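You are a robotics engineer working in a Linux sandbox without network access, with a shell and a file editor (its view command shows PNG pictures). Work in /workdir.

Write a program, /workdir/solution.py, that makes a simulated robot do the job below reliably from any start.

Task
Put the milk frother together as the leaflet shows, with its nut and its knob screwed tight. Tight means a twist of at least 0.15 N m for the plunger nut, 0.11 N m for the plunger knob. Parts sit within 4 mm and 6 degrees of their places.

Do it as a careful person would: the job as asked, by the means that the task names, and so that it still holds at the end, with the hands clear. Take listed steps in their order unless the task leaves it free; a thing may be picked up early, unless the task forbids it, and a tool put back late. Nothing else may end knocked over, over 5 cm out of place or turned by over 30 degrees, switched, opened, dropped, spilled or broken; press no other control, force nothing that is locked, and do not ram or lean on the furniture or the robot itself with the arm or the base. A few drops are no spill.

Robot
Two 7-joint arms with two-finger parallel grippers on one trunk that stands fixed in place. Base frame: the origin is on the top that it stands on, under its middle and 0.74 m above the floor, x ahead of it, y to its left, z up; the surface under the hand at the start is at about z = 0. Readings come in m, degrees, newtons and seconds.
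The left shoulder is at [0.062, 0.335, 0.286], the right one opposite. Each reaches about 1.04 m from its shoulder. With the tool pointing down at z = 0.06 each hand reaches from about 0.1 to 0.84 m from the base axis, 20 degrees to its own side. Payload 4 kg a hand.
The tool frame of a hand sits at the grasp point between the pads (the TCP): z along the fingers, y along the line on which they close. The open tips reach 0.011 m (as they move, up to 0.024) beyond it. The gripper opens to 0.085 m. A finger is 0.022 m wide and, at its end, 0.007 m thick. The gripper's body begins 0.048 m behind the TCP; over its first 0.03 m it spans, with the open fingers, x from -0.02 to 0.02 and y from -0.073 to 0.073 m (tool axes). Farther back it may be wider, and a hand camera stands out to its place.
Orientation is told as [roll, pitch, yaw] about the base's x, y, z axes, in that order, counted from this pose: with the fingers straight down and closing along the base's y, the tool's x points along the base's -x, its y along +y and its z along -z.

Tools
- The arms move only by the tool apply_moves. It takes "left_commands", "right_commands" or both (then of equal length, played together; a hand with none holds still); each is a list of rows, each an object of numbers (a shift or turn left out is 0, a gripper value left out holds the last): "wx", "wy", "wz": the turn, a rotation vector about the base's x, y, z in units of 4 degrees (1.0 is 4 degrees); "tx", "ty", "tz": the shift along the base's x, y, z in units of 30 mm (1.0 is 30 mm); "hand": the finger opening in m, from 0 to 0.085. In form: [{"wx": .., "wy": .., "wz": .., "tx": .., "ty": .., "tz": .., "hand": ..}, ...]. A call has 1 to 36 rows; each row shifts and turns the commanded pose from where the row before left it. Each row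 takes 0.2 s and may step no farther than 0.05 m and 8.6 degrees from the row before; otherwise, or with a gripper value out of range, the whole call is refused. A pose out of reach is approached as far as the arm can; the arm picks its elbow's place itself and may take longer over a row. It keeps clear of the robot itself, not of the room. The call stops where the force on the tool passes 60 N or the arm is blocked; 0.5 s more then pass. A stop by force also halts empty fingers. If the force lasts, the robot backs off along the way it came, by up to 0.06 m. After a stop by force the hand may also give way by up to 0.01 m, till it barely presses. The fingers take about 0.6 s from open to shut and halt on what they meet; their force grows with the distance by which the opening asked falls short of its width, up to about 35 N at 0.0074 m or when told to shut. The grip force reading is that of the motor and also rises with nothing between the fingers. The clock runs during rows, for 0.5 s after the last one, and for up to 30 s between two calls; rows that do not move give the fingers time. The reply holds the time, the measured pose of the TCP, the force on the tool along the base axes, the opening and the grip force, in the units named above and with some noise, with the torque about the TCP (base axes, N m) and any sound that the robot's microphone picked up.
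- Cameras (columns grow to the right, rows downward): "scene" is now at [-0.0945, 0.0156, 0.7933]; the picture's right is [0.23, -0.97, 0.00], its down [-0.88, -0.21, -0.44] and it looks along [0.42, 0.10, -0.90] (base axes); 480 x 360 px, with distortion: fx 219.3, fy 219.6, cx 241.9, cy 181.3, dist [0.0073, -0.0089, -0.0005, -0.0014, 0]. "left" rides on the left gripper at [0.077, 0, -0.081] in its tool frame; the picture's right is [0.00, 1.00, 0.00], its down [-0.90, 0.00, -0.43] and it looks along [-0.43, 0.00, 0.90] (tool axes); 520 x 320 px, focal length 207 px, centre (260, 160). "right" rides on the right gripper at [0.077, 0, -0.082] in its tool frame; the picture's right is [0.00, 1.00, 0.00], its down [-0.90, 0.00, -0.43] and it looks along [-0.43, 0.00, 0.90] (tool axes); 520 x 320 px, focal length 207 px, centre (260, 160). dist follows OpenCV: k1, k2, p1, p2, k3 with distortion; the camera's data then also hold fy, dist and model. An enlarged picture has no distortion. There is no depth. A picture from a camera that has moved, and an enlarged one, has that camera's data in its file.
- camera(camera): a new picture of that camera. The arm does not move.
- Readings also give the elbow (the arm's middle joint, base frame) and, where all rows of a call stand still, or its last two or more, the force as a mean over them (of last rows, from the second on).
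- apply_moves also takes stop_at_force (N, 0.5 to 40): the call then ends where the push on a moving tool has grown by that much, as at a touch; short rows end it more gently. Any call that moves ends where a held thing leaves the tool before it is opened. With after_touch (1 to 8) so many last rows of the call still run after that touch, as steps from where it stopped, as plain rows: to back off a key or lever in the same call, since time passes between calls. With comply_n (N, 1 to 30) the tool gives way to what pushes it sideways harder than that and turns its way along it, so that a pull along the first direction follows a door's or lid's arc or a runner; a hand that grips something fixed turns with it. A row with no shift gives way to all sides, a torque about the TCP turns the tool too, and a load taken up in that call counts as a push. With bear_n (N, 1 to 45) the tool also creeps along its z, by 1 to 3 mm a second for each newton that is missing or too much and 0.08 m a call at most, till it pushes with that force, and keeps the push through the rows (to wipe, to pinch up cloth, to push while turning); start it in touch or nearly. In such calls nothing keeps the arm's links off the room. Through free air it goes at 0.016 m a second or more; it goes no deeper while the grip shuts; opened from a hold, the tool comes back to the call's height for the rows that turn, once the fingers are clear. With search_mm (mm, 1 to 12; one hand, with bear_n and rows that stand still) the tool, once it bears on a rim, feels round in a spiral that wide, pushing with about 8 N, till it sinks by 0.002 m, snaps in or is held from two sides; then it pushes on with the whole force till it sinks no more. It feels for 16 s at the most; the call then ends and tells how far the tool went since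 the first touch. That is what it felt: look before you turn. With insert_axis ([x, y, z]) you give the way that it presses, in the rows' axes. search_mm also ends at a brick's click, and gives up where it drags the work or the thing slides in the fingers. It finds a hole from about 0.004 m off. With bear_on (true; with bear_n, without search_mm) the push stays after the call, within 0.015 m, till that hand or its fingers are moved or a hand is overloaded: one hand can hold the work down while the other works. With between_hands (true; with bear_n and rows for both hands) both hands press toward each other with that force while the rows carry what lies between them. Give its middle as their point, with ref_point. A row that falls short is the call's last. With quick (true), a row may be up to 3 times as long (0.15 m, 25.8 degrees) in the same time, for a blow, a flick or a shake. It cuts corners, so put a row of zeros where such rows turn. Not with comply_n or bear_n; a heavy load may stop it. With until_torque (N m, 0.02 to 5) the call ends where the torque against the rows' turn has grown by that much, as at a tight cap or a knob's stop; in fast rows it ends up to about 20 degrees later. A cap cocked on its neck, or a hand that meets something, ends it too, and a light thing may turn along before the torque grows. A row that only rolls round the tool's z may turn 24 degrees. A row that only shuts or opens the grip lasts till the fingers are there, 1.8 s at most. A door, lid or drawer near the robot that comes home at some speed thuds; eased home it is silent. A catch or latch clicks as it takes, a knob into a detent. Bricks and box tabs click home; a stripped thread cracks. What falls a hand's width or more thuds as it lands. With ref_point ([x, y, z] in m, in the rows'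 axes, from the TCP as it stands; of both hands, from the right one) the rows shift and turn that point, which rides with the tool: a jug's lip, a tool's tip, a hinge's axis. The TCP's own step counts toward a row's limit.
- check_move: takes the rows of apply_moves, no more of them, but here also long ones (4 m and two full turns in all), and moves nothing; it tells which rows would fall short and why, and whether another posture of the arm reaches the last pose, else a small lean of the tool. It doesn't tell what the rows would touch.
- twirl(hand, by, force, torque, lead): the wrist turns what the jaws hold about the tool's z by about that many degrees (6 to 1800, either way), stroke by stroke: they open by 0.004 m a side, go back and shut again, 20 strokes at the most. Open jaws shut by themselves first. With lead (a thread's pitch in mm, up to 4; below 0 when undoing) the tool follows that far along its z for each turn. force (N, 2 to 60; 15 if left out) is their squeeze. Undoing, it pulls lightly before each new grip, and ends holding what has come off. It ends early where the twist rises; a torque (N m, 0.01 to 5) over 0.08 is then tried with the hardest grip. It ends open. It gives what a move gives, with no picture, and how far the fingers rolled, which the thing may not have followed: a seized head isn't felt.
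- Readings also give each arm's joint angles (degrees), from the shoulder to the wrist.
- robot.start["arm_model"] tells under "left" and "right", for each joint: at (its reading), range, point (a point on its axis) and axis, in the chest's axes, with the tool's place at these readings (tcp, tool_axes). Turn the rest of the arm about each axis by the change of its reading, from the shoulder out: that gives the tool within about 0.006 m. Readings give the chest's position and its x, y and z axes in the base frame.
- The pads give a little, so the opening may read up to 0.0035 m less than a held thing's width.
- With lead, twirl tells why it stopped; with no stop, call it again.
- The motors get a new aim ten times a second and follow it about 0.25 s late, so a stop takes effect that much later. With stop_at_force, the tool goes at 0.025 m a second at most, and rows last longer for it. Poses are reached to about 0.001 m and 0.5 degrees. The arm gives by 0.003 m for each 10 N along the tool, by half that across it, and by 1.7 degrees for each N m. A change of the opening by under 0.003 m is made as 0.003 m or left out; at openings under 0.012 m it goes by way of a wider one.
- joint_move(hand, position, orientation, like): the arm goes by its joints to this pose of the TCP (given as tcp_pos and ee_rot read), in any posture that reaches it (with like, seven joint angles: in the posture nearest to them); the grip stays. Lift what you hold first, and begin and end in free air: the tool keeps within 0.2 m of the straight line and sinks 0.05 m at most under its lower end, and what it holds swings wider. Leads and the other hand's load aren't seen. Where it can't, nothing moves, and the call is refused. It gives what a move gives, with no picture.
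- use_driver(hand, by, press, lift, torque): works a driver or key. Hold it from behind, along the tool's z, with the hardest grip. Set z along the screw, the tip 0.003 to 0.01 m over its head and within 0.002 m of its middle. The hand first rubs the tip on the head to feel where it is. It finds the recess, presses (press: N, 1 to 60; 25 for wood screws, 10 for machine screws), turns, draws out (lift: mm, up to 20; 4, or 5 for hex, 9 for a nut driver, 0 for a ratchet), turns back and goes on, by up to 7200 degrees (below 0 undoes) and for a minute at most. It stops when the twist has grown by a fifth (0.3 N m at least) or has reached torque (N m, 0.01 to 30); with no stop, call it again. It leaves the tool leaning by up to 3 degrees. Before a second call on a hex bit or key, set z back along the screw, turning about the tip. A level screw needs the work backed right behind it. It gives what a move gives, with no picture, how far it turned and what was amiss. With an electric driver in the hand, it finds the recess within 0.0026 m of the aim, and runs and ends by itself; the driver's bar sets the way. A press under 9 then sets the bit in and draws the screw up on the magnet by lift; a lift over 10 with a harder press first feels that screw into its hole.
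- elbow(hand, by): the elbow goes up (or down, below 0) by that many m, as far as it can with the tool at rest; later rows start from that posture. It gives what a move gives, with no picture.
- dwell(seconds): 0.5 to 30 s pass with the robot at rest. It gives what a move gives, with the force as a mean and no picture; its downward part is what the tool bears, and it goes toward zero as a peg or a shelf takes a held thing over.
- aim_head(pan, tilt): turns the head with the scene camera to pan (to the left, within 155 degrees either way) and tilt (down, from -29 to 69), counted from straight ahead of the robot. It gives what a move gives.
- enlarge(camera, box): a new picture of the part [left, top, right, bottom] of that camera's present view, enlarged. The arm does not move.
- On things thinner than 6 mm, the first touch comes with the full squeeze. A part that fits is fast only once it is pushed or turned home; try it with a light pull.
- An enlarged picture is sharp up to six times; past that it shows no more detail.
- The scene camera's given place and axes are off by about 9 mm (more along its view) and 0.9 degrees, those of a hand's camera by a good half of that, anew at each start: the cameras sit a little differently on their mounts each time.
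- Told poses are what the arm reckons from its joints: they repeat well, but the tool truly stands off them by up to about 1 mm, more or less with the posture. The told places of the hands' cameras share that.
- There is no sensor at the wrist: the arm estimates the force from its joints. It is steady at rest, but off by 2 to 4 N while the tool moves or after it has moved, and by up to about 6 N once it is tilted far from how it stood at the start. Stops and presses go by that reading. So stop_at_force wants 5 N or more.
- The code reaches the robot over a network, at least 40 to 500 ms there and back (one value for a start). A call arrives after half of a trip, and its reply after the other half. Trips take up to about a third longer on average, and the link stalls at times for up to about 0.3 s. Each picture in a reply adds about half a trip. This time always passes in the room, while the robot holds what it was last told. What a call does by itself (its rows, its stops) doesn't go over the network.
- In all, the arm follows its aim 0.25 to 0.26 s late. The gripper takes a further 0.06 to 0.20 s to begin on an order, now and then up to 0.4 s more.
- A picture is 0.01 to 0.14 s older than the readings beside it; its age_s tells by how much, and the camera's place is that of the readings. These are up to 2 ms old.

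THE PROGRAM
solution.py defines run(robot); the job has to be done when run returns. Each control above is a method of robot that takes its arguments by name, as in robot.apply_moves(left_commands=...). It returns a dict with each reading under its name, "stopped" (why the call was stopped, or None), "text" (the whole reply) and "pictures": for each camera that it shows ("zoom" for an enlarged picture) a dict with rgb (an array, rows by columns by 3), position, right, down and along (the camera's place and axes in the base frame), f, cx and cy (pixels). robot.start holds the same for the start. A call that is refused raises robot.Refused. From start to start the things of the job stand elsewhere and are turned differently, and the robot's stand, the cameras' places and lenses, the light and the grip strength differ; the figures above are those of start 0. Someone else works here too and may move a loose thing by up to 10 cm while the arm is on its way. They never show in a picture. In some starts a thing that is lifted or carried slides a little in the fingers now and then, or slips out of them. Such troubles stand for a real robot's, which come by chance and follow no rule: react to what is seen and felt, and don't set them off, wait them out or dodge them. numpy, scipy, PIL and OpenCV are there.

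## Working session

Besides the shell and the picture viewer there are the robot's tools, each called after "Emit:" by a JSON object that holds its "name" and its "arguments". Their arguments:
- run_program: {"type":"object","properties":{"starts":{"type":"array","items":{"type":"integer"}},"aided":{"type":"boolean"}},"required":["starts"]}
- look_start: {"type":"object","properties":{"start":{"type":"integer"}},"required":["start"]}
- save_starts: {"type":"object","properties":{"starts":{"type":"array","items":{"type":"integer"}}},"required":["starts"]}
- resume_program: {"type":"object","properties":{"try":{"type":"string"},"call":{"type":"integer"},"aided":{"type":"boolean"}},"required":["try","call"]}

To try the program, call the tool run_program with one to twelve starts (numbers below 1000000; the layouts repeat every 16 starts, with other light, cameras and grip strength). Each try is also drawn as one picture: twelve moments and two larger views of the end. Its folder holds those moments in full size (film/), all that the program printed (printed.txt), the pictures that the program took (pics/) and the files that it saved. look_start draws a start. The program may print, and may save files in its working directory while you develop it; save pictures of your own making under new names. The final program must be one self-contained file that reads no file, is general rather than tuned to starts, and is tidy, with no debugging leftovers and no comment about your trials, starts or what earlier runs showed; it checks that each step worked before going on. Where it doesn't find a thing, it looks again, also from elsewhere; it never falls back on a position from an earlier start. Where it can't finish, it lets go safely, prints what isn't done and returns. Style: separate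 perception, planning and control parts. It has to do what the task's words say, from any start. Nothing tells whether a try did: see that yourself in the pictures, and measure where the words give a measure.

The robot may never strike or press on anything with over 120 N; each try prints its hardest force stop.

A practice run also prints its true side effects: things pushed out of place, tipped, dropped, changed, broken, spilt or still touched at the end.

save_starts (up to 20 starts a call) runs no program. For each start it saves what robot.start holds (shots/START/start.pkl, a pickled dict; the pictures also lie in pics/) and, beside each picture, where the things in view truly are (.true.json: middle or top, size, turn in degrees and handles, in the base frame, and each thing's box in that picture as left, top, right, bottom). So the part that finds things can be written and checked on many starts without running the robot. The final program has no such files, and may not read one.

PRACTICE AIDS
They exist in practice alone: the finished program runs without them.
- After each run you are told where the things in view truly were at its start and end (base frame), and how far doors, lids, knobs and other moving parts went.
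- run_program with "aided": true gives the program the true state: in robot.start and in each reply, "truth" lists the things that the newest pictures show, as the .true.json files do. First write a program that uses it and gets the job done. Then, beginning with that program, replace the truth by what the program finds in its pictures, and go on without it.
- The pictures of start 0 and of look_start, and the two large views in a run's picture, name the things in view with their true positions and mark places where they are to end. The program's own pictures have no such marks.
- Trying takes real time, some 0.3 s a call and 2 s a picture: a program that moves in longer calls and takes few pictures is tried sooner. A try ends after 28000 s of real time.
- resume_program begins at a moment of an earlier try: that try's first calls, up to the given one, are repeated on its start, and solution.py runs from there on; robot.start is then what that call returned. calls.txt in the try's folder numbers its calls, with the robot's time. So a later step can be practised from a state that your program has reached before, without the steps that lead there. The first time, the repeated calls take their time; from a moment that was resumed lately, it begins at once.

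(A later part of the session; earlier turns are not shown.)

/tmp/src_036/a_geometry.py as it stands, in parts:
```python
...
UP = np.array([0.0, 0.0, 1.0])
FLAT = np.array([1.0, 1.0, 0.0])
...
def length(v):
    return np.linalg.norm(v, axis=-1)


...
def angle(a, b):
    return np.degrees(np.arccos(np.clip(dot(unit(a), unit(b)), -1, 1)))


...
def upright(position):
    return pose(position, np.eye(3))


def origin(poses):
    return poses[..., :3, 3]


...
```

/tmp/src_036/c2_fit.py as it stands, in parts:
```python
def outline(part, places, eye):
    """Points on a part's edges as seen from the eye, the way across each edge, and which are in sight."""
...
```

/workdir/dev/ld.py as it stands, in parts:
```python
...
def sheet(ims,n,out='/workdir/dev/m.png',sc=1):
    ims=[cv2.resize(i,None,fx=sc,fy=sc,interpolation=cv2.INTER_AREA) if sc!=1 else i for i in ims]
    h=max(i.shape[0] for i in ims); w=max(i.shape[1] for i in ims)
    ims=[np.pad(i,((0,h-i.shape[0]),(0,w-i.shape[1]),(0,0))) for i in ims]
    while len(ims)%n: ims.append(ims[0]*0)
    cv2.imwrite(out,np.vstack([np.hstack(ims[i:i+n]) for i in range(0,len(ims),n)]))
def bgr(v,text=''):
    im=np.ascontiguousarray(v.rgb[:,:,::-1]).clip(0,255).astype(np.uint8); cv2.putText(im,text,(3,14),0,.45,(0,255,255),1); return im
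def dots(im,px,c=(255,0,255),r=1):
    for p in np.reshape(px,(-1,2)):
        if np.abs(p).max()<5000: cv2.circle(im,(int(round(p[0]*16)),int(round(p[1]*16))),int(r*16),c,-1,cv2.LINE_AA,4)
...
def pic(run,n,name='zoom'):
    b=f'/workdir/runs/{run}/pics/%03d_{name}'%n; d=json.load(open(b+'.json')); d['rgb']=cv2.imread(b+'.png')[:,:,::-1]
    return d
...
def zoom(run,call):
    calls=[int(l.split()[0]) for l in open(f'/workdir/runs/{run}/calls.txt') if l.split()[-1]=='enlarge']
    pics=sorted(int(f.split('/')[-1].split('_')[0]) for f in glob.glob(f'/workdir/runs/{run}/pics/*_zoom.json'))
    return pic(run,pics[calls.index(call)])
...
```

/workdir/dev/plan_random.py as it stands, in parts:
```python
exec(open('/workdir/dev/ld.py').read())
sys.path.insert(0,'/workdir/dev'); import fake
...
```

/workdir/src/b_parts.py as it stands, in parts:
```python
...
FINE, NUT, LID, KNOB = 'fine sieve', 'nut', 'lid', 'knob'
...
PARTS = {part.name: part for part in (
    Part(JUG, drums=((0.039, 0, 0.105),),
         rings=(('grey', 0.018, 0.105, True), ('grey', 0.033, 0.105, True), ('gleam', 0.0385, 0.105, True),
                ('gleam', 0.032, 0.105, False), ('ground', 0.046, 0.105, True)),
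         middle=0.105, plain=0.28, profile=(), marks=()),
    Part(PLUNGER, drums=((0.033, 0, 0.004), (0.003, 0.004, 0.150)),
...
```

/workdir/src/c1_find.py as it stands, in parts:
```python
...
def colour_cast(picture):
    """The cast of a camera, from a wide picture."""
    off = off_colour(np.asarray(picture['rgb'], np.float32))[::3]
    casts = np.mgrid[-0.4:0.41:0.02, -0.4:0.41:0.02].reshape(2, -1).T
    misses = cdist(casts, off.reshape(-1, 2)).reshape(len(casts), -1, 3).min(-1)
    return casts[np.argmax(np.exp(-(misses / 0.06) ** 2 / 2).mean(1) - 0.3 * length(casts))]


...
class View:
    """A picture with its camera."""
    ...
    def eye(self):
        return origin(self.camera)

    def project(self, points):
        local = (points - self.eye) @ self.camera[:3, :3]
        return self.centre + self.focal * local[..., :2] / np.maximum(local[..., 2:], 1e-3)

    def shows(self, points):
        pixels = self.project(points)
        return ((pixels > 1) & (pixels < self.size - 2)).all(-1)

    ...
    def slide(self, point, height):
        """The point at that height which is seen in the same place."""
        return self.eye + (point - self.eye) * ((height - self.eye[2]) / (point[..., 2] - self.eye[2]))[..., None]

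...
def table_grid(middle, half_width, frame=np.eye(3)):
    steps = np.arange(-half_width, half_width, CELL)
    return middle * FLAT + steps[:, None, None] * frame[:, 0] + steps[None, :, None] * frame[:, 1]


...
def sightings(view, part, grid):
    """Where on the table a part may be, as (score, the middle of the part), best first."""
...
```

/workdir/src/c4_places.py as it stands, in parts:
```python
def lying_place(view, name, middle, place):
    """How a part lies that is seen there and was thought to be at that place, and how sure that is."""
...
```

Emit:
{"name": "run_program", "arguments": {"starts": [322,323,324,325,326,327,328,329,330,331,332,333]}}

```text
start 322: the program ran to its end; ended at 1076 s after 602 calls; force stops 0; side effects: none; picture: runs/041_start322/film.png
truly, at the start (base frame, m): frother jug middle [0.304, 0.152, 0.063], turned -150.0 degrees; plunger middle [0.416, 0.194, 0.085], turned 49.0 degrees; coarse sieve middle [0.483, 0.243, 0.016], turned -135.0 degrees; fine sieve middle [0.42, 0.373, 0.015], turned 53.0 degrees; sieve spacer middle [0.346, 0.228, 0.016], turned -67.0 degrees; frother lid middle [0.2, -0.033, 0.024], turned 63.0 degrees; plunger nut middle [0.378, 0.272, 0.017], turned -89.0 degrees; plunger knob middle [0.115, 0.058, 0.023], turned -8.0 degrees; frother leaflet middle [0.511, -0.008, 0.133], turned -136.0 degrees; green board middle [0.315, 0.148, 0.005], turned -135.0 degrees
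truly, at the end (base frame, m): frother jug middle [0.304, 0.154, 0.063], turned -156.0 degrees; plunger middle [0.296, 0.172, 0.089], turned 63.0 degrees; coarse sieve middle [0.296, 0.172, 0.023], turned -129.0 degrees; fine sieve middle [0.297, 0.172, 0.045], turned 86.0 degrees; sieve spacer middle [0.297, 0.172, 0.034], turned -24.0 degrees; frother lid middle [0.296, 0.171, 0.121], turned 31.0 degrees; plunger nut middle [0.296, 0.172, 0.058], turned -79.0 degrees; plunger knob middle [0.296, 0.172, 0.166], turned 165.0 degrees; green board middle [0.316, 0.149, 0.005], turned -135.0 degrees; frother leaflet middle [0.511, -0.008, 0.133], turned -136.0 degrees
Trying to put the fine sieve on the rod: the hand missed the fine sieve
The frother is put together.

start 323: the program ran to its end; ended at 990 s after 509 calls; force stops 0; side effects: none; picture: runs/041_start323/film.png
truly, at the start (base frame, m): frother jug middle [0.308, 0.12, 0.063], turned 43.0 degrees; plunger middle [0.406, 0.19, 0.085], turned -132.0 degrees; coarse sieve middle [0.465, 0.257, 0.016], turned -132.0 degrees; fine sieve middle [0.165, 0.107, 0.016], turned -105.0 degrees; sieve spacer middle [0.341, 0.215, 0.016], turned -146.0 degrees; frother lid middle [0.176, -0.063, 0.02], turned 15.0 degrees; plunger nut middle [0.225, 0.171, 0.017], turned -79.0 degrees; plunger knob middle [0.248, 0.051, 0.023], turned 113.0 degrees; frother leaflet middle [0.509, 0.004, 0.133], turned -131.0 degrees; green board middle [0.304, 0.153, 0.005], turned -132.0 degrees
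truly, at the end (base frame, m): frother jug middle [0.308, 0.126, 0.063], turned 35.0 degrees; plunger middle [0.317, 0.111, 0.089], turned -115.0 degrees; coarse sieve middle [0.317, 0.111, 0.023], turned 167.0 degrees; sieve spacer middle [0.318, 0.111, 0.034], turned -142.0 degrees; frother lid middle [0.318, 0.111, 0.121], turned 68.0 degrees; plunger nut middle [0.317, 0.111, 0.058], turned -111.0 degrees; plunger knob middle [0.317, 0.111, 0.166], turned -114.0 degrees; green board middle [0.304, 0.154, 0.005], turned -132.0 degrees; frother leaflet middle [0.509, 0.004, 0.133], turned -131.0 degrees
The frother is put together.

start 324: the program ran to its end; ended at 1317 s after 696 calls; force stops 0; side effects: none; picture: runs/041_start324/film.png
truly, at the start (base frame, m): frother jug middle [0.329, 0.135, 0.063], turned -135.0 degrees; plunger middle [0.419, 0.179, 0.085], turned -135.0 degrees; coarse sieve middle [0.483, 0.243, 0.016], turned -135.0 degrees; fine sieve middle [0.437, 0.322, 0.016], turned 56.0 degrees; sieve spacer middle [0.365, 0.294, 0.016], turned 131.0 degrees; frother lid middle [0.275, 0.032, 0.024], turned -101.0 degrees; plunger nut middle [0.24, -0.062, 0.017], turned -123.0 degrees; plunger knob middle [0.137, -0.082, 0.013], turned 140.0 degrees; frother leaflet middle [0.514, -0.048, 0.133], turned -141.0 degrees; green board middle [0.315, 0.148, 0.005], turned -135.0 degrees
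truly, at the end (base frame, m): frother jug middle [0.325, 0.133, 0.063], turned -142.0 degrees; plunger middle [0.313, 0.147, 0.089], turned 42.0 degrees; coarse sieve middle [0.313, 0.147, 0.023], turned 34.0 degrees; fine sieve middle [0.313, 0.148, 0.045], turned -138.0 degrees; sieve spacer middle [0.313, 0.148, 0.034], turned -42.0 degrees; frother lid middle [0.313, 0.147, 0.121], turned -93.0 degrees; plunger knob middle [0.313, 0.147, 0.166], turned -116.0 degrees; green board middle [0.316, 0.149, 0.005], turned -135.0 degrees; frother leaflet middle [0.514, -0.048, 0.133], turned -141.0 degrees
Trying to put the spacer on the rod: the hand missed the spacer
Trying to screw the knob on tight: the knob is nowhere to be seen
The frother is put together.

start 325: the program ran to its end; ended at 1034 s after 554 calls; force stops 0; side effects: none; picture: runs/041_start325/film.png
truly, at the start (base frame, m): frother jug middle [0.329, 0.135, 0.063], turned -135.0 degrees; plunger middle [0.419, 0.179, 0.085], turned -135.0 degrees; coarse sieve middle [0.494, 0.228, 0.016], turned -38.0 degrees; fine sieve middle [0.441, 0.334, 0.016], turned 14.0 degrees; frother lid middle [0.284, 0.047, 0.024], turned 132.0 degrees; plunger nut middle [0.196, -0.056, 0.017], turned 93.0 degrees; plunger knob middle [0.221, -0.007, 0.023], turned -142.0 degrees; frother leaflet middle [0.507, -0.033, 0.133], turned -142.0 degrees; green board middle [0.315, 0.148, 0.005], turned -135.0 degrees
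truly, at the end (base frame, m): frother jug middle [0.331, 0.138, 0.063], turned -150.0 degrees; plunger middle [0.322, 0.155, 0.089], turned -158.0 degrees; coarse sieve middle [0.322, 0.155, 0.023], turned -61.0 degrees; fine sieve middle [0.322, 0.155, 0.045], turned -28.0 degrees; frother lid middle [0.323, 0.155, 0.121], turned 106.0 degrees; plunger knob middle [0.322, 0.155, 0.166], turned 9.0 degrees; green board middle [0.316, 0.149, 0.005], turned -135.0 degrees; frother leaflet middle [0.507, -0.033, 0.133], turned -142.0 degrees
Trying to screw the nut tight: the left arm was stopped: stopped in row 8 (left hand): the held thing left the tool; the commanded pose is now the measured one
The frother is put together.

start 326: the program ran to its end; ended at 1014 s after 524 calls; force stops 0; side effects: none; picture: runs/041_start326/film.png
truly, at the start (base frame, m): frother jug middle [0.271, 0.176, 0.063], turned -77.0 degrees; plunger middle [0.32, 0.273, 0.085], turned -90.0 degrees; coarse sieve middle [0.354, 0.382, 0.016], turned 93.0 degrees; fine sieve middle [0.185, 0.39, 0.016], turned -14.0 degrees; sieve spacer middle [0.236, 0.466, 0.006], turned -40.0 degrees; frother lid middle [0.316, 0.043, 0.024], turned -90.0 degrees; plunger nut middle [0.241, 0.009, 0.017], turned -153.0 degrees; plunger knob middle [0.194, -0.094, 0.013], turned -97.0 degrees; frother leaflet middle [0.515, 0.189, 0.133], turned -91.0 degrees; green board middle [0.268, 0.178, 0.005], turned -90.0 degrees
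truly, at the end (base frame, m): frother jug middle [0.279, 0.17, 0.063], turned -93.0 degrees; plunger middle [0.261, 0.17, 0.089], turned 73.0 degrees; coarse sieve middle [0.262, 0.17, 0.023], turned -132.0 degrees; sieve spacer middle [0.262, 0.171, 0.034], turned -140.0 degrees; frother lid middle [0.261, 0.171, 0.121], turned -76.0 degrees; plunger nut middle [0.261, 0.17, 0.058], turned 47.0 degrees; plunger knob middle [0.261, 0.17, 0.166], turned -38.0 degrees; green board middle [0.269, 0.178, 0.005], turned -90.0 degrees; frother leaflet middle [0.515, 0.189, 0.133], turned -91.0 degrees
The frother is put together.

start 327: the program ran to its end; ended at 1027 s after 520 calls; force stops 0; side effects: none; picture: runs/041_start327/film.png
truly, at the start (base frame, m): frother jug middle [0.223, 0.015, 0.063], turned -70.0 degrees; plunger middle [0.27, 0.123, 0.085], turned -90.0 degrees; coarse sieve middle [0.27, 0.213, 0.016], turned -90.0 degrees; fine sieve middle [0.151, 0.26, 0.015], turned 77.0 degrees; sieve spacer middle [0.134, 0.172, 0.016], turned -17.0 degrees; frother lid middle [0.252, -0.185, 0.024], turned 34.0 degrees; plunger nut middle [0.198, -0.075, 0.017], turned 85.0 degrees; plunger knob middle [0.134, -0.169, 0.023], turned 83.0 degrees; frother leaflet middle [0.486, 0.051, 0.133], turned -87.0 degrees; green board middle [0.218, 0.028, 0.005], turned -90.0 degrees
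truly, at the end (base frame, m): frother jug middle [0.217, 0.012, 0.063], turned -85.0 degrees; plunger middle [0.198, 0.009, 0.089], turned -147.0 degrees; coarse sieve middle [0.199, 0.009, 0.023], turned 174.0 degrees; frother lid middle [0.198, 0.009, 0.121], turned 50.0 degrees; plunger knob middle [0.198, 0.009, 0.166], turned 161.0 degrees; green board middle [0.218, 0.028, 0.005], turned -90.0 degrees; frother leaflet middle [0.486, 0.051, 0.133], turned -87.0 degrees
The frother is put together.

start 328: the program ran to its end; ended at 1154 s after 601 calls; force stops 0; side effects: none; picture: runs/041_start328/film.png
truly, at the start (base frame, m): frother jug middle [0.329, 0.135, 0.063], turned -135.0 degrees; plunger middle [0.419, 0.179, 0.085], turned -135.0 degrees; coarse sieve middle [0.483, 0.243, 0.016], turned -135.0 degrees; fine sieve middle [0.373, 0.331, 0.016], turned -163.0 degrees; sieve spacer middle [0.158, 0.006, 0.016], turned -11.0 degrees; frother lid middle [0.281, -0.007, 0.024], turned 137.0 degrees; plunger nut middle [0.142, -0.092, 0.007], turned 25.0 degrees; plunger knob middle [0.219, -0.128, 0.013], turned 50.0 degrees; frother leaflet middle [0.502, -0.015, 0.133], turned -137.0 degrees; green board middle [0.315, 0.148, 0.005], turned -135.0 degrees
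truly, at the end (base frame, m): frother jug middle [0.325, 0.13, 0.063], turned -143.0 degrees; plunger middle [0.313, 0.144, 0.089], turned 50.0 degrees; coarse sieve middle [0.313, 0.144, 0.023], turned 20.0 degrees; fine sieve middle [0.313, 0.143, 0.045], turned -3.0 degrees; frother lid middle [0.313, 0.144, 0.121], turned 139.0 degrees; plunger knob middle [0.313, 0.144, 0.166], turned 137.0 degrees; green board middle [0.315, 0.148, 0.005], turned -135.0 degrees; frother leaflet middle [0.502, -0.015, 0.133], turned -137.0 degrees
Trying to put the plunger into the jug: the left arm was stopped: stopped in row 11 (left hand): the held thing left the tool; the commanded pose is now the measured one
Trying to screw the knob on tight: the knob is nowhere to be seen
The frother is put together.

start 329: the program ran to its end; ended at 1144 s after 634 calls; force stops 0; side effects: none; picture: runs/041_start329/film.png
truly, at the start (base frame, m): frother jug middle [0.324, 0.115, 0.063], turned -133.0 degrees; plunger middle [0.409, 0.17, 0.085], turned -9.0 degrees; coarse sieve middle [0.617, 0.272, 0.006], turned -42.0 degrees; fine sieve middle [0.482, 0.329, 0.012], turned -118.0 degrees; sieve spacer middle [0.302, -0.029, 0.006], turned -42.0 degrees; frother lid middle [0.254, 0.019, 0.024], turned -135.0 degrees; plunger nut middle [0.167, -0.056, 0.013], turned 132.0 degrees; plunger knob middle [0.216, 0.162, 0.023], turned 20.0 degrees; frother leaflet middle [0.505, -0.006, 0.133], turned -135.0 degrees; green board middle [0.315, 0.148, 0.005], turned -135.0 degrees
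truly, at the end (base frame, m): frother jug middle [0.324, 0.117, 0.063], turned -140.0 degrees; plunger middle [0.312, 0.133, 0.089], turned 13.0 degrees; coarse sieve middle [0.312, 0.132, 0.023], turned 1.0 degrees; fine sieve middle [0.312, 0.133, 0.045], turned -160.0 degrees; sieve spacer middle [0.312, 0.133, 0.034], turned 4.0 degrees; frother lid middle [0.313, 0.132, 0.121], turned -163.0 degrees; plunger knob middle [0.312, 0.133, 0.166], turned 165.0 degrees; green board middle [0.316, 0.149, 0.005], turned -135.0 degrees; frother leaflet middle [0.505, -0.006, 0.133], turned -135.0 degrees
Trying to put the fine sieve on the rod: the hand missed the fine sieve
Trying to put the nut on the rod: the nut is nowhere to be seen
Trying to put the plunger back into the jug: the left arm was stopped: stopped in row 8 (left hand): the held thing left the tool; the commanded pose is now the measured one
The frother is put together.

start 330: the program ran to its end; ended at 991 s after 511 calls; force stops 0; side effects: none; picture: runs/041_start330/film.png
truly, at the start (base frame, m): frother jug middle [0.303, 0.175, 0.063], turned 85.0 degrees; plunger middle [0.419, 0.25, 0.085], turned -135.0 degrees; coarse sieve middle [0.483, 0.313, 0.016], turned -135.0 degrees; fine sieve middle [0.409, 0.387, 0.016], turned -135.0 degrees; sieve spacer middle [0.578, 0.41, 0.006], turned -152.0 degrees; frother lid middle [0.178, 0.013, 0.021], turned 38.0 degrees; plunger nut middle [0.077, 0.062, 0.007], turned 102.0 degrees; plunger knob middle [0.129, 0.124, 0.023], turned 31.0 degrees; frother leaflet middle [0.536, 0.042, 0.133], turned -131.0 degrees; green board middle [0.315, 0.219, 0.005], turned -135.0 degrees
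truly, at the end (base frame, m): frother jug middle [0.311, 0.185, 0.063], turned 71.0 degrees; plunger middle [0.33, 0.179, 0.089], turned -147.0 degrees; coarse sieve middle [0.331, 0.179, 0.023], turned -133.0 degrees; fine sieve middle [0.33, 0.179, 0.045], turned -148.0 degrees; sieve spacer middle [0.33, 0.179, 0.034], turned 176.0 degrees; frother lid middle [0.33, 0.178, 0.121], turned -50.0 degrees; plunger knob middle [0.33, 0.179, 0.166], turned 171.0 degrees; green board middle [0.316, 0.22, 0.005], turned -135.0 degrees; frother leaflet middle [0.536, 0.042, 0.133], turned -131.0 degrees
The frother is put together.

start 331: the program ran to its end; ended at 1103 s after 533 calls; force stops 0; side effects: none; picture: runs/041_start331/film.png
truly, at the start (base frame, m): frother jug middle [0.259, 0.206, 0.063], turned 23.0 degrees; plunger middle [0.32, 0.323, 0.085], turned -90.0 degrees; coarse sieve middle [0.32, 0.413, 0.016], turned -90.0 degrees; fine sieve middle [0.211, 0.384, 0.016], turned -177.0 degrees; sieve spacer middle [0.39, 0.404, 0.006], turned 21.0 degrees; frother lid middle [0.328, 0.046, 0.024], turned 167.0 degrees; plunger nut middle [0.237, -0.01, 0.013], turned -91.0 degrees; plunger knob middle [0.211, 0.06, 0.023], turned 9.0 degrees; frother leaflet middle [0.533, 0.264, 0.133], turned -86.0 degrees; green board middle [0.268, 0.228, 0.005], turned -90.0 degrees
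truly, at the end (base frame, m): frother jug middle [0.265, 0.208, 0.063], turned 15.0 degrees; plunger middle [0.27, 0.191, 0.089], turned -161.0 degrees; coarse sieve middle [0.271, 0.191, 0.023], turned -138.0 degrees; sieve spacer middle [0.27, 0.191, 0.034], turned -26.0 degrees; frother lid middle [0.271, 0.19, 0.121], turned 175.0 degrees; plunger knob middle [0.27, 0.191, 0.166], turned -125.0 degrees; green board middle [0.268, 0.228, 0.005], turned -90.0 degrees; frother leaflet middle [0.533, 0.264, 0.133], turned -86.0 degrees
Trying to put the coarse sieve on the rod: the hand missed the coarse sieve
The frother is put together.

start 332: the program ran to its end; ended at 1151 s after 542 calls; force stops 0; side effects: none; picture: runs/041_start332/film.png
truly, at the start (base frame, m): frother jug middle [0.336, 0.129, 0.063], turned -135.0 degrees; plunger middle [0.419, 0.179, 0.085], turned -135.0 degrees; coarse sieve middle [0.483, 0.243, 0.016], turned -135.0 degrees; fine sieve middle [0.433, 0.367, 0.014], turned -16.0 degrees; sieve spacer middle [0.205, 0.098, 0.016], turned -158.0 degrees; frother lid middle [0.275, 0.011, 0.024], turned 30.0 degrees; plunger nut middle [0.294, 0.236, 0.017], turned -144.0 degrees; plunger knob middle [0.134, -0.095, 0.013], turned -11.0 degrees; frother leaflet middle [0.513, 0.003, 0.133], turned -134.0 degrees; green board middle [0.315, 0.148, 0.005], turned -135.0 degrees
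truly, at the end (base frame, m): frother jug middle [0.335, 0.127, 0.063], turned -139.0 degrees; plunger middle [0.323, 0.139, 0.089], turned 123.0 degrees; coarse sieve middle [0.323, 0.139, 0.023], turned 112.0 degrees; fine sieve middle [0.323, 0.14, 0.045], turned -133.0 degrees; sieve spacer middle [0.323, 0.14, 0.034], turned 113.0 degrees; frother lid middle [0.323, 0.14, 0.121], turned 10.0 degrees; plunger nut middle [0.323, 0.139, 0.058], turned 99.0 degrees; plunger knob middle [0.323, 0.139, 0.166], turned -64.0 degrees; green board middle [0.316, 0.149, 0.005], turned -135.0 degrees; frother leaflet middle [0.513, 0.003, 0.133], turned -134.0 degrees
The frother is put together.

start 333: the program ran to its end; ended at 1032 s after 570 calls; force stops 0; side effects: none; picture: runs/041_start333/film.png
truly, at the start (base frame, m): frother jug middle [0.287, 0.178, 0.063], turned -90.0 degrees; plunger middle [0.32, 0.273, 0.085], turned -90.0 degrees; coarse sieve middle [0.35, 0.365, 0.016], turned -59.0 degrees; fine sieve middle [0.22, 0.334, 0.016], turned 180.0 degrees; frother lid middle [0.296, 0.066, 0.024], turned -73.0 degrees; plunger nut middle [0.222, -0.017, 0.017], turned 88.0 degrees; plunger knob middle [0.433, 0.071, 0.014], turned 48.0 degrees; frother leaflet middle [0.532, 0.197, 0.133], turned -85.0 degrees; green board middle [0.268, 0.178, 0.005], turned -90.0 degrees
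truly, at the end (base frame, m): frother jug middle [0.285, 0.177, 0.063], turned -99.0 degrees; plunger middle [0.265, 0.18, 0.089], turned -76.0 degrees; coarse sieve middle [0.265, 0.18, 0.023], turned 17.0 degrees; frother lid middle [0.265, 0.18, 0.121], turned -81.0 degrees; plunger knob middle [0.265, 0.18, 0.166], turned -44.0 degrees; green board middle [0.268, 0.178, 0.005], turned -90.0 degrees; frother leaflet middle [0.532, 0.197, 0.133], turned -85.0 degrees
The frother is put together.
```

```bash
cd /workdir; ls runs/041_start324 runs/041_start324/film; head -c 600 runs/041_start324/calls.txt; ls runs/041_start324/pics | wc -l
```

```text
runs/041_start324:
calls.txt
film
film.png
pics
printed.txt
solution.py

runs/041_start324/film:
00_0s.png
01_44s.png
02_83s.png
03_145s.png
04_206s.png
05_293s.png
06_413s.png
07_587s.png
08_765s.png
09_961s.png
10_1135s.png
11_1317s.png
1 1.9 s apply_moves
2 3.0 s apply_moves
3 3.1 s enlarge
4 3.6 s enlarge
5 6.1 s enlarge
6 9.0 s enlarge
7 14.0 s joint_move
8 23.8 s joint_move
9 24.6 s apply_moves
10 24.7 s enlarge
11 26.2 s apply_moves
12 26.4 s enlarge
13 28.1 s apply_moves
14 28.2 s enlarge
15 31.7 s apply_moves
16 31.8 s enlarge
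17 33.6 s apply_moves
18 33.7 s enlarge
19 37.1 s apply_moves
20 37.2 s enlarge
21 39.0 s apply_moves
22 39.1 s enlarge
23 39.5 s enlarge
24 44.1 s joint_move
25 53.4 s joint_move
26 54.2 s apply_moves
27 54.3 s enlarge
28 56.9 s apply_moves
29 57.0 s enlarge
30 58.8 s apply_moves
31 58.9 s enlar442
```

View /workdir/runs/041_start324/film.png

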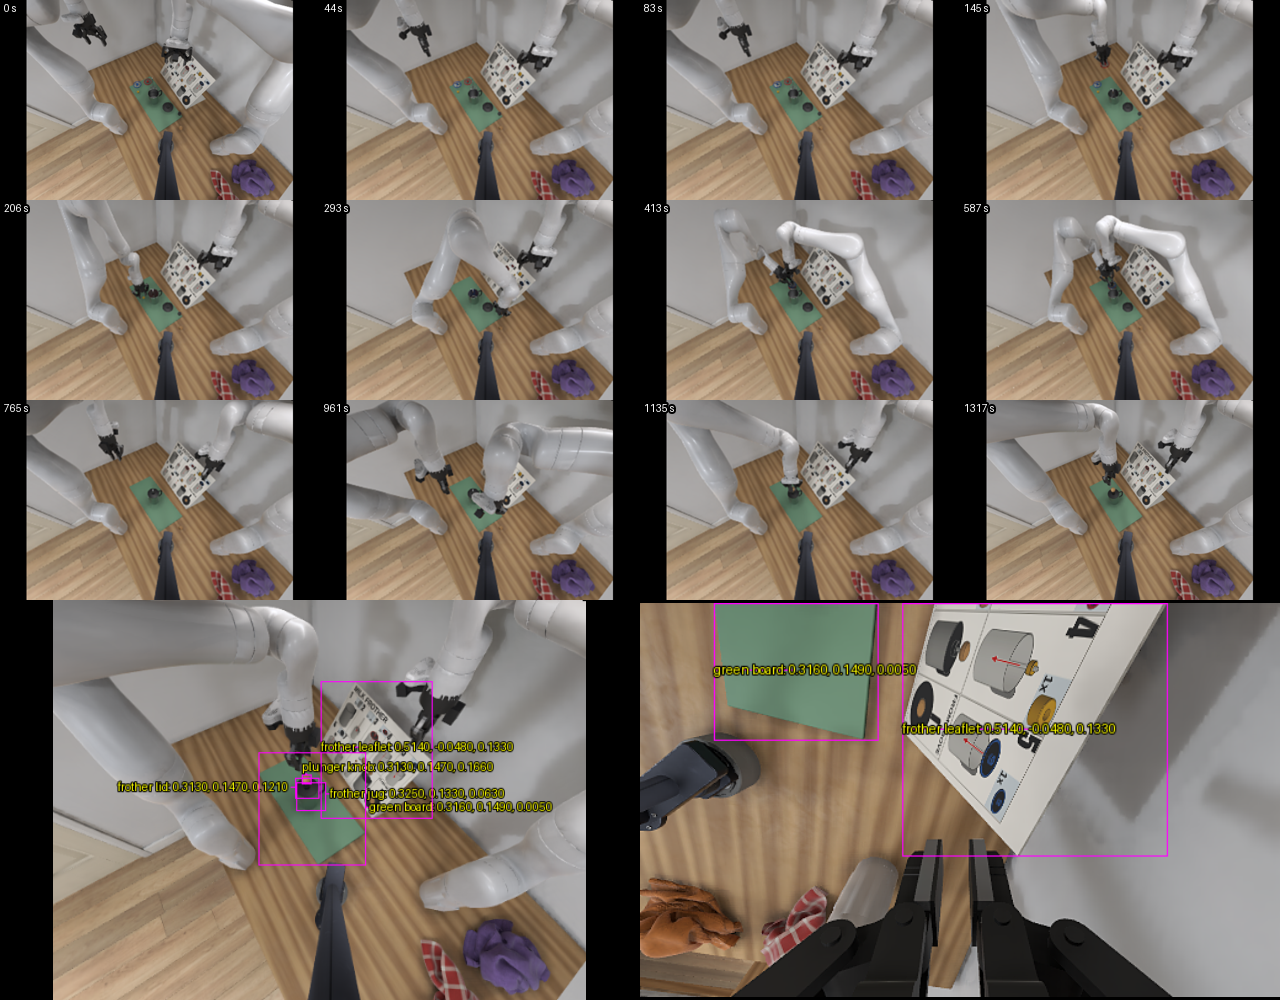

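```bash
cd /workdir; cat > /tmp/k6.py <<'E'
exec(open('/workdir/dev/ld.py').read())
run,t0,t1=sys.argv[1],float(sys.argv[2]),float(sys.argv[3])
calls=[(int(l.split()[0]),float(l.split()[1])) for l in open(f'/workdir/runs/{run}/calls.txt') if l.split()[-1]=='enlarge']
pics=sorted(int(f.split('/')[-1].split('_')[0]) for f in glob.glob(f'/workdir/runs/{run}/pics/*_zoom.json'))
ims=[]
for (c,t),n in zip(calls,pics):
    if t0<=t<=t1:
        p=pic(run,n); im=np.ascontiguousarray(p['rgb'][:,:,::-1]); im=cv2.resize(im,(260,170),interpolation=cv2.INTER_AREA); cv2.putText(im,'%d %.0f'%(c,t),(3,14),0,.5,(0,255,255),1); ims.append(im)
print(len(ims)); sheet(ims[:48],6)
E
python3 /tmp/k6.py 041_start324 740 1010
```

```text
70
```

View /workdir/dev/m.png

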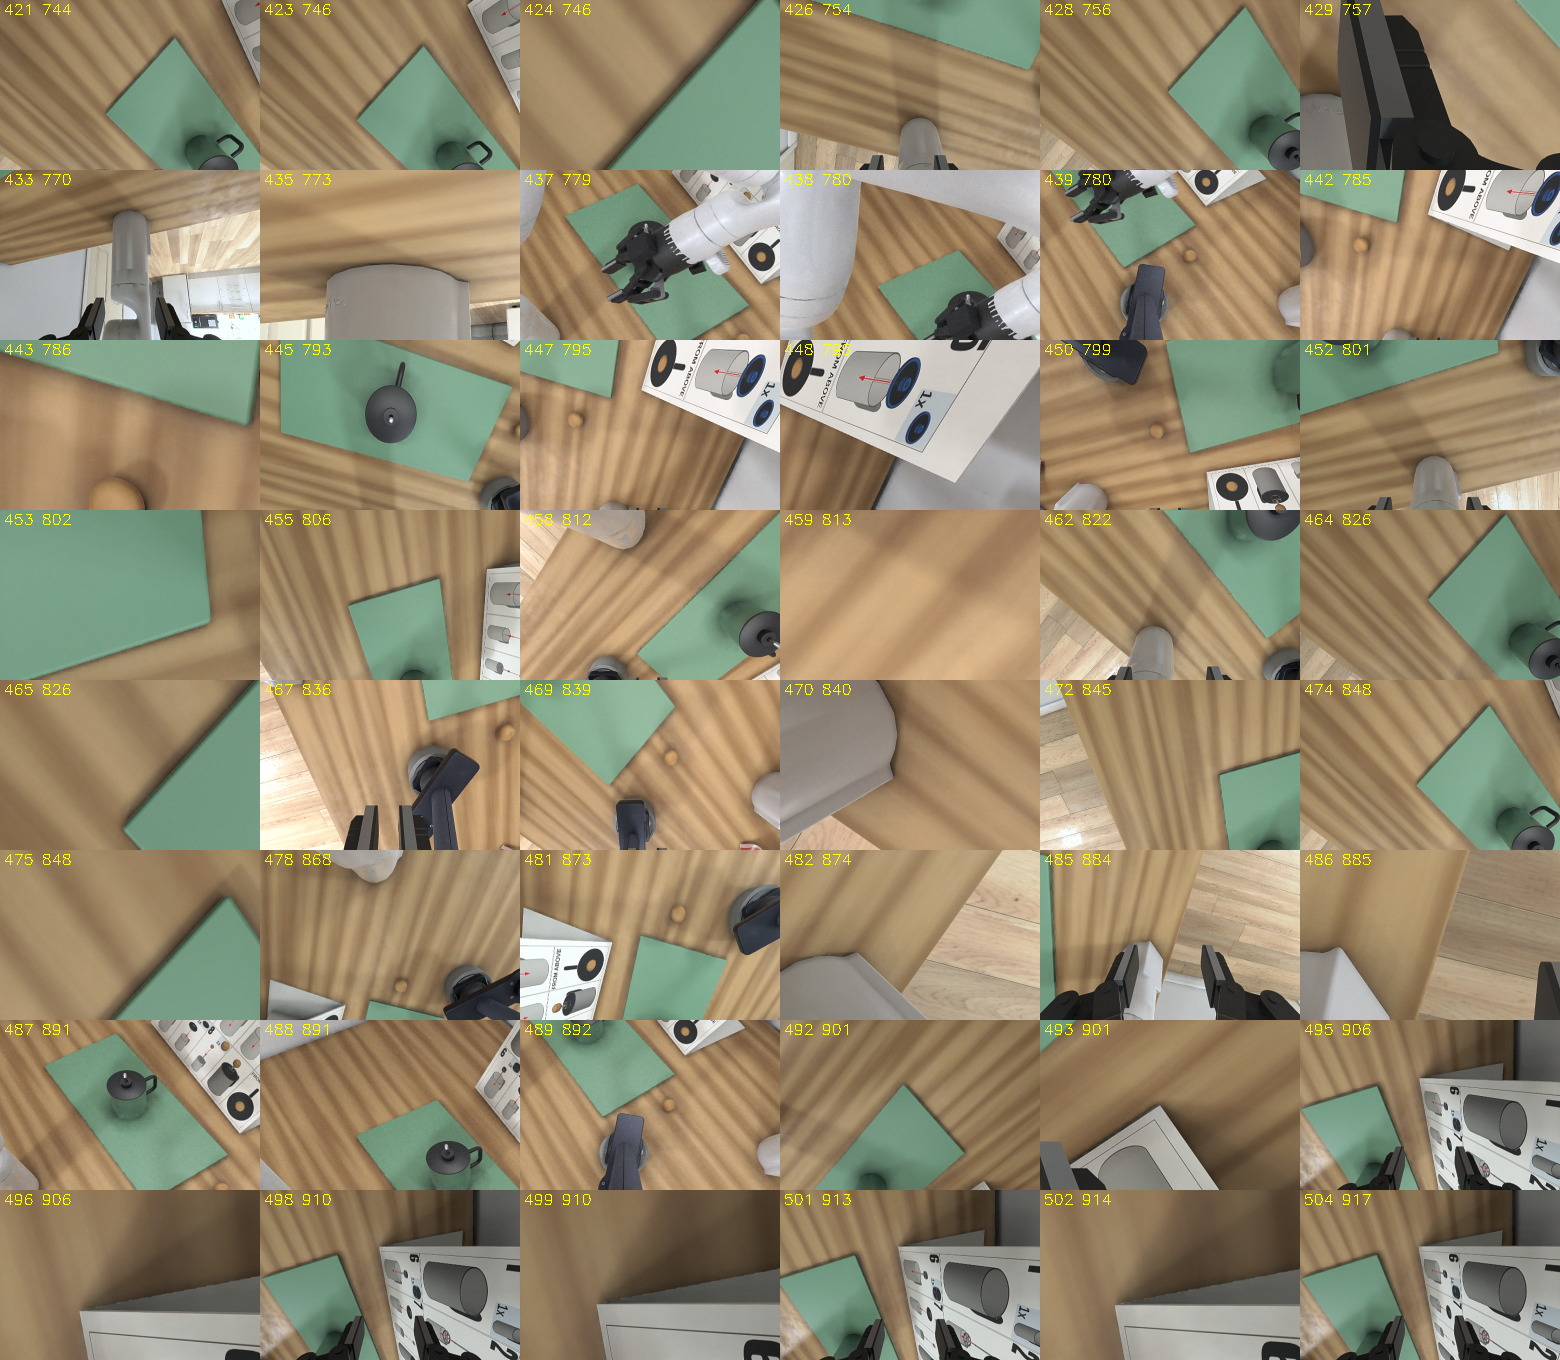

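```bash
cd /workdir; cat > /tmp/k7.py <<'E'
exec(open('/workdir/dev/ld.py').read())
run,t0,t1=sys.argv[1],float(sys.argv[2]),float(sys.argv[3]); t=np.array(eval(sys.argv[4])); name=sys.argv[5]
calls=[(int(l.split()[0]),float(l.split()[1])) for l in open(f'/workdir/runs/{run}/calls.txt') if l.split()[-1]=='enlarge']
pics=sorted(int(f.split('/')[-1].split('_')[0]) for f in glob.glob(f'/workdir/runs/{run}/pics/*_zoom.json'))
casts={c:colour_cast(pic(run,0,c)) for c in ('scene','left','right')}
print(casts)
for (c,tt),n in zip(calls,pics):
    if t0<=tt<=t1:
        p=pic(run,n); v=View(p,cast=casts.get(p.get('camera'),np.zeros(2)))
        if not v.shows(t): continue
        S=sightings(v,PARTS[name],table_grid(t,.25))
        tr=[s for s,m in S if length((m-t)[:2])<.03]; fa=[(round(s,2),(m[:2]*1000).astype(int).tolist()) for s,m in S if length((m-t)[:2])>=.03]
        print(c,tt,p.get('camera'),'eye',v.eye.round(2),'px/mm %.2f'%(v.focal/length(v.eye-t)/1000),'true',np.round(tr,2),'false',fa[:2])
E
python3 /tmp/k7.py 041_start324 0 1000 "[0.137,-0.082,0.013]" knob; cat runs/041_start324/pics/005_zoom.json; sed -n 1,110p src/e_control.py
```

```text
{'scene': array([-0.04,  0.02]), 'left': array([-0.06,  0.02]), 'right': array([-0.02,  0.  ])}
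3 3.1 None eye [-0.09  0.01  0.8 ] px/mm 0.24 true [0.23 0.22 0.22] false [(0.32, [119, -29]), (0.26, [269, -145])]
4 3.6 None eye [-0.09  0.01  0.8 ] px/mm 0.87 true [0.31] false [(0.3, [121, -27]), (0.27, [149, -51])]
6 9.0 None eye [-0.09  0.01  0.8 ] px/mm 0.77 true [0.48] false [(0.34, [121, -23]), (0.31, [305, -171])]
23 39.5 None eye [0.29 0.17 0.39] px/mm 0.43 true [0.25] false [(0.26, [-24, -275]), (0.26, [139, -15])]
41 71.0 None eye [-0.09  0.01  0.8 ] px/mm 0.88 true [] false [(0.29, [151, -51]), (0.23, [243, -103])]
43 77.0 None eye [-0.09  0.01  0.8 ] px/mm 0.77 true [0.39] false [(0.4, [121, -27]), (0.3, [271, -143])]
85 149.5 None eye [0.34 0.2  0.36] px/mm 1.00 true [0.22] false [(0.29, [139, -9]), (0.21, [105, 24])]
170 284.9 None eye [ 0.31 -0.08  0.32] px/mm 0.99 true [0.31] false [(0.36, [143, -27]), (0.31, [105, 14])]
179 302.0 None eye [ 0.31 -0.1   0.32] px/mm 2.58 true [0.12 0.04] false [(0.25, [155, -31]), (0.17, [91, -67])]
232 394.2 None eye [0.48 0.31 0.05] px/mm 1.00 true [] false []
239 414.5 None eye [0.48 0.31 0.05] px/mm 1.00 true [] false []
246 435.2 None eye [0.48 0.31 0.05] px/mm 0.99 true [] false [(0.09, [363, 64])]
253 455.8 None eye [0.48 0.31 0.05] px/mm 0.99 true [] false [(0.13, [349, 50]), (0.12, [367, 74])]
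260 476.4 None eye [0.48 0.31 0.05] px/mm 1.00 true [] false [(0.11, [367, 74]), (0.1, [343, 32])]
267 496.9 None eye [0.48 0.31 0.05] px/mm 0.98 true [] false [(0.2, [341, 28]), (0.13, [323, -7])]
274 517.6 None eye [0.48 0.31 0.05] px/mm 0.99 true [] false [(0.19, [369, -15]), (0.18, [319, -13])]
281 538.2 None eye [0.48 0.31 0.05] px/mm 1.00 true [] false [(0.17, [373, -3]), (0.17, [363, -35])]
288 558.6 None eye [0.48 0.31 0.05] px/mm 1.02 true [] false [(0.17, [365, -29]), (0.14, [317, -19])]
378 678.1 None eye [0.35 0.06 0.32] px/mm 0.88 true [] false [(0.31, [145, -19]), (0.3, [285, -135])]
387 692.6 None eye [0.35 0.05 0.32] px/mm 1.09 true [] false [(0.29, [285, -135]), (0.25, [101, -231])]
391 695.5 None eye [0.33 0.21 0.35] px/mm 0.89 true [0.25 0.25 0.25] false [(0.24, [169, -35]), (0.21, [145, -123])]
403 712.3 None eye [-0.09  0.01  0.8 ] px/mm 0.88 true [] false [(0.32, [153, -55]), (0.24, [187, -89])]
405 713.5 None eye [-0.09  0.01  0.8 ] px/mm 0.77 true [0.44] false [(0.32, [153, -55]), (0.3, [117, -27])]
408 717.4 None eye [0.53 0.33 0.41] px/mm 1.79 true [] false [(0.2, [107, 26]), (0.18, [61, -39])]
413 727.4 None eye [0.08 0.01 0.41] px/mm 0.82 true [0.51] false [(0.36, [131, -25]), (0.33, [93, 14])]
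414 728.0 None eye [0.08 0.01 0.41] px/mm 3.00 true [0.57] false [(0.35, [131, -27]), (0.3, [163, -53])]
416 734.8 None eye [ 0.11 -0.03  0.41] px/mm 0.84 true [0.58] false [(0.36, [131, -27]), (0.32, [93, 12])]
418 737.0 None eye [0.07 0.02 0.41] px/mm 0.82 true [0.47] false [(0.34, [131, -27]), (0.34, [93, 14])]
437 779.4 None eye [-0.09  0.01  0.8 ] px/mm 0.88 true [] false [(0.31, [153, -53]), (0.23, [189, -91])]
439 780.5 None eye [-0.09  0.01  0.8 ] px/mm 0.77 true [0.5] false [(0.34, [121, -25]), (0.31, [149, -51])]
442 785.3 None eye [ 0.29 -0.12  0.41] px/mm 0.80 true [0.51] false [(0.35, [99, 18]), (0.35, [137, -21])]
447 794.6 None eye [ 0.31 -0.12  0.41] px/mm 0.78 true [0.45] false [(0.36, [139, -21]), (0.34, [97, 18])]
450 798.7 None eye [ 0.13 -0.    0.41] px/mm 0.84 true [0.48] false [(0.38, [129, -21]), (0.34, [163, -51])]
467 836.2 None eye [0.12 0.17 0.41] px/mm 0.85 true [0.34] false [(0.35, [137, -17]), (0.31, [101, 24])]
469 838.9 None eye [ 0.19 -0.04  0.41] px/mm 0.84 true [0.51] false [(0.34, [139, -23]), (0.32, [101, 18])]
478 868.4 None eye [ 0.08 -0.24  0.41] px/mm 0.82 true [0.45] false [(0.32, [135, -37]), (0.28, [281, -149])]
481 873.0 None eye [ 0.18 -0.12  0.41] px/mm 0.88 true [0.55] false [(0.38, [139, -29]), (0.31, [103, 12])]
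487 890.7 None eye [-0.09  0.01  0.8 ] px/mm 0.88 true [] false [(0.27, [149, -51]), (0.2, [297, -45])]
489 892.3 None eye [-0.09  0.01  0.8 ] px/mm 0.77 true [0.42] false [(0.35, [121, -25]), (0.35, [153, -55])]
506 923.4 None eye [-0.09  0.01  0.8 ] px/mm 0.88 true [0.3] false [(0.21, [187, -91]), (0.19, [321, -27])]
508 925.0 None eye [-0.09  0.01  0.8 ] px/mm 0.77 true [0.44 0.31] false [(0.33, [121, -25]), (0.29, [271, -145])]
518 948.2 None eye [ 0.12 -0.01  0.41] px/mm 0.84 true [0.53] false [(0.34, [129, -23]), (0.3, [163, -53])]
520 950.4 None eye [0.06 0.05 0.41] px/mm 0.80 true [0.38] false [(0.34, [129, -21]), (0.26, [93, 18])]
530 969.7 None eye [0.16 0.06 0.41] px/mm 0.90 true [0.45] false [(0.35, [133, -19]), (0.33, [97, 22])]
{"position": [-0.0915, 0.0135, 0.7954], "right": [0.193, -0.9812, 0.0], "down": [-0.869, -0.1709, -0.4643], "along": [0.4556, 0.0896, -0.8857], "f": 797.9, "cx": 400.9, "cy": 333.1, "age_s": 0.031}# ======================================================================================
# Control
# ======================================================================================

ROWS_PER_CALL = 36
SHUT = 0.0
TOUCH = 6.0                 # the force that counts as a touch
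STIFFNESS = 2400.0          # of the arm against a push from below, at most


class Link:
    """The robot, with its latest readings."""

    def __init__(self, robot):
        self.robot = robot
        self.readings = dict(robot.start)

    def call(self, control, **arguments):
        try:
            reply = getattr(self.robot, control)(**arguments)
        except self.robot.Refused as refusal:
            raise Trouble(f'{control} was refused: {refusal}') from None
        self.readings.update(reply)
        return reply


class Camera:
    """A camera that rides on something whose pose is told."""

    def __init__(self, link, name, carrier):
        self.link, self.name, self.carrier = link, name, carrier
        picture = link.robot.start['pictures'][name]
        self.whole, self.cast = View(picture), colour_cast(picture)
        self.seat = np.linalg.inv(carrier()) @ self.whole.told
        self.errors = np.zeros(9)

    def look(self, point=None, span=None):
        """A new picture: the whole view, or enlarged to show a span of so many metres round a point."""
        size = self.whole.size
        middle, half = size / 2, size / 2
        if point is not None:
            camera = corrected(self.carrier() @ self.seat, self.errors, origin(self.carrier()))
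            local = carry(np.linalg.inv(camera), [point])[0]
            scale = self.whole.focal / max(local[2], 0.01)
            half = half * np.clip(scale * span / size[1], 1 / 6, 1)
            middle = np.clip(self.whole.centre + scale * local[:2], half, size - half)
        reply = self.link.call('enlarge', camera=self.name, box=np.r_[middle - half, middle + half].tolist())
        view = View(reply['pictures']['zoom'], self.errors, origin(self.carrier()), self.cast)
        self.seat = np.linalg.inv(self.carrier()) @ view.told
        return view


def rows_along(poses):
    """Rows for apply_moves that step from each pose to the next."""
    steps = np.c_[np.diff(origin(poses), axis=0) / 0.03, turn_between(poses[:-1], poses[1:]) / 4]
    return [dict(zip(('tx', 'ty', 'tz', 'wx', 'wy', 'wz'), map(float, step))) for step in steps]


class Arm:
    """One arm with its gripper and hand camera."""

    def __init__(self, link, side):
        self.link, self.side = link, side
        self.chain = Chain(link.readings, side)
        self.camera = Camera(link, side, self.told_pose)

    def reading(self, name):
        return np.array(self.link.readings[f'{self.side}_{name}'], float)

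    def told_pose(self):
        turn = Rotation.from_euler('xyz', self.reading('ee_rot'), degrees=True).as_matrix()
        return pose(self.reading('tcp_pos'), turn @ TOOL_DOWN)

    @property
    def pose(self):
        return turned(self.told_pose(), self.camera.errors[6:], self.reading('tcp_pos'))

    @property
    def joints(self):
        return self.reading('joint angles')

    @property
    def opening(self):
        return float(self.reading('opening'))

    def balls(self):
        return self.chain.balls(self.joints, hand_balls(self.opening))

    def holds(self, part):
        return -0.0035 < self.opening - part.width < 0.003

    def upthrust(self):
        """The upward force on the tool at rest."""
        self.link.call('dwell', seconds=0.5)
        return float(self.reading('wrist_force')[2])

    def twist(self):
        """The torque on the tool at rest about the vertical."""
        self.link.call('dwell', seconds=0.5)
        return float(self.reading('torque')[2])

    def play(self, rows, **options):
        """Run the rows; tell why they were stopped, if they were."""
        for first in range(0, len(rows), ROWS_PER_CALL):
            commands = {f'{self.side}_commands': rows[first:first + ROWS_PER_CALL]}
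            stopped = self.link.call('apply_moves', **commands, **options)['stopped']
            if stopped:
                return stopped
        return None
```

```bash
cd /workdir; cat > /tmp/k8.py <<'E'
exec(open('/workdir/dev/ld.py').read())
run=sys.argv[1]; t=np.array(eval(sys.argv[2])); ims=[]
for c in sys.argv[3:]:
    v=View(zoom(run,int(c))); S=sightings(v,PARTS[KNOB],table_grid(t,.04)); m=v.slide(S[0][1],.012)
    pl,sc=lying_place(v,KNOB,m,upright(m*FLAT)); print(c,S[0],origin(pl),angle(pl[:3,2],UP),sc)
    im=bgr(v,c+' %.2f'%sc); p,_,seen_=outline(PARTS[KNOB],pl,v.eye); dots(im,v.project(p[seen_])); ims.append(im)
sheet(ims,2)
E
python3 /tmp/k8.py 041_start324 "[0.137,-0.082,0.013]" 413 414;  python3 /tmp/k7.py 041_start328 700 1000 "[0.219,-0.128,0.013]" knob; sed -n 400,440p runs/041_start324/calls.txt | tr '\n' ';'
```

```text
413 (0.5128445029258728, array([ 0.135, -0.088,  0.017])) [ 0.1363 -0.0749  0.0124] 79.63617406077833 0.5160902343455145
414 (0.5710131525993347, array([ 0.135, -0.086,  0.017])) [ 0.1343 -0.0845  0.01  ] 0.00011459665254114654 0.6606110230879666
{'scene': array([ 0.  , -0.04]), 'left': array([ 0.02, -0.04]), 'right': array([ 0.  , -0.06])}
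375 701.6 None eye [0.33 0.04 0.32] px/mm 0.93 true [0.29] false [(0.54, [455, -71]), (0.28, [139, -23])]
382 714.5 None eye [0.32 0.06 0.32] px/mm 1.09 true [] false [(0.33, [345, -319]), (0.27, [355, -356])]
386 717.7 None eye [0.29 0.2  0.35] px/mm 0.85 true [] false [(0.27, [463, -127]), (0.22, [27, -97])]
396 733.1 None eye [-0.09  0.01  0.8 ] px/mm 0.84 true [0.24 0.21] false [(0.29, [127, -35]), (0.24, [195, -101])]
398 734.5 None eye [-0.09  0.01  0.8 ] px/mm 0.75 true [0.41 0.25] false [(0.29, [125, -37]), (0.25, [349, -209])]
400 737.8 None eye [ 0.19 -0.13  0.41] px/mm 0.89 true [0.47] false [(0.23, [351, -193]), (0.23, [327, -169])]
401 738.4 None eye [ 0.19 -0.13  0.41] px/mm 3.11 true [0.6  0.23] false [(0.24, [191, -159]), (0.23, [265, -101])]
405 747.0 None eye [ 0.24 -0.05  0.32] px/mm 1.08 true [0.36] false [(0.26, [137, -25]), (0.25, [191, -151])]
407 749.3 None eye [ 0.24 -0.05  0.19] px/mm 4.55 true [0.33 0.17] false [(0.16, [253, -107]), (0.15, [251, -123])]
409 755.9 None eye [-0.09  0.01  0.8 ] px/mm 0.84 true [0.26 0.24] false [(0.26, [125, -37]), (0.22, [193, -101])]
411 757.1 None eye [-0.09  0.01  0.8 ] px/mm 0.75 true [0.44 0.23] false [(0.29, [125, -37]), (0.21, [185, -165])]
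414 760.9 None eye [ 0.15 -0.01  0.41] px/mm 0.83 true [0.35] false [(0.25, [133, -23]), (0.25, [199, -87])]
419 772.5 None eye [0.2  0.02 0.41] px/mm 0.88 true [0.41] false [(0.28, [135, -25]), (0.26, [193, -147])]
422 776.5 None eye [ 0.16 -0.03  0.41] px/mm 0.84 true [0.42] false [(0.28, [135, -25]), (0.24, [99, 14])]
445 836.6 None eye [ 0.25 -0.07  0.41] px/mm 0.88 true [0.42] false [(0.27, [263, -93]), (0.23, [411, -239])]
446 837.1 None eye [ 0.25 -0.07  0.41] px/mm 3.07 true [0.53 0.07] false [(0.27, [267, -99]), (0.2, [281, -69])]
450 851.0 None eye [ 0.09 -0.25  0.41] px/mm 0.80 true [0.41] false [(0.28, [259, -107]), (0.27, [133, -39])]
453 856.1 None eye [ 0.27 -0.13  0.41] px/mm 0.88 true [0.54] false [(0.33, [429, -223]), (0.29, [453, -243])]
454 856.8 None eye [ 0.27 -0.13  0.41] px/mm 3.09 true [0.4] false [(0.19, [205, -93]), (0.16, [135, -155])]
459 867.8 None eye [-0.09  0.01  0.8 ] px/mm 0.84 true [0.21] false [(0.27, [125, -37]), (0.25, [255, -105])]
461 869.5 None eye [-0.09  0.01  0.8 ] px/mm 0.75 true [0.42] false [(0.29, [125, -37]), (0.26, [253, -105])]
463 871.8 None eye [ 0.21 -0.12  0.41] px/mm 0.89 true [0.51] false [(0.25, [349, -193]), (0.24, [207, -93])]
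467 880.0 None eye [ 0.27 -0.18  0.32] px/mm 1.08 true [0.49 0.22] false [(0.29, [143, -31]), (0.24, [267, -99])]
469 882.4 None eye [ 0.27 -0.18  0.19] px/mm 4.58 true [0.37 0.18] false [(0.16, [261, -109]), (0.16, [201, -161])]
400 711.3 s apply_moves;401 711.4 s enlarge;402 711.6 s enlarge;403 712.3 s enlarge;404 712.8 s enlarge;405 713.5 s enlarge;406 716.7 s joint_move;407 716.8 s enlarge;408 717.4 s enlarge;409 721.6 s joint_move;410 721.7 s enlarge;411 724.2 s joint_move;412 727.3 s joint_move;413 727.4 s enlarge;414 728.0 s enlarge;415 734.7 s apply_moves;416 734.8 s enlarge;417 736.9 s apply_moves;418 737.0 s enlarge;419 737.5 s enlarge;420 743.7 s joint_move;421 743.8 s enlarge;422 745.4 s apply_moves;423 745.5 s enlarge;424 746.1 s enlarge;425 753.5 s joint_move;426 753.8 s enlarge;427 756.3 s joint_move;428 756.4 s enlarge;429 757.0 s enlarge;430 765.2 s joint_move;431 769.2 s joint_move;432 770.4 s apply_moves;433 770.5 s enlarge;434 772.7 s apply_moves;435 772.8 s enlarge;436 779.2 s apply_moves;437 779.4 s enlarge;438 779.9 s enlarge;439 780.5 s enlarge;440 783.6 s joint_move;
```

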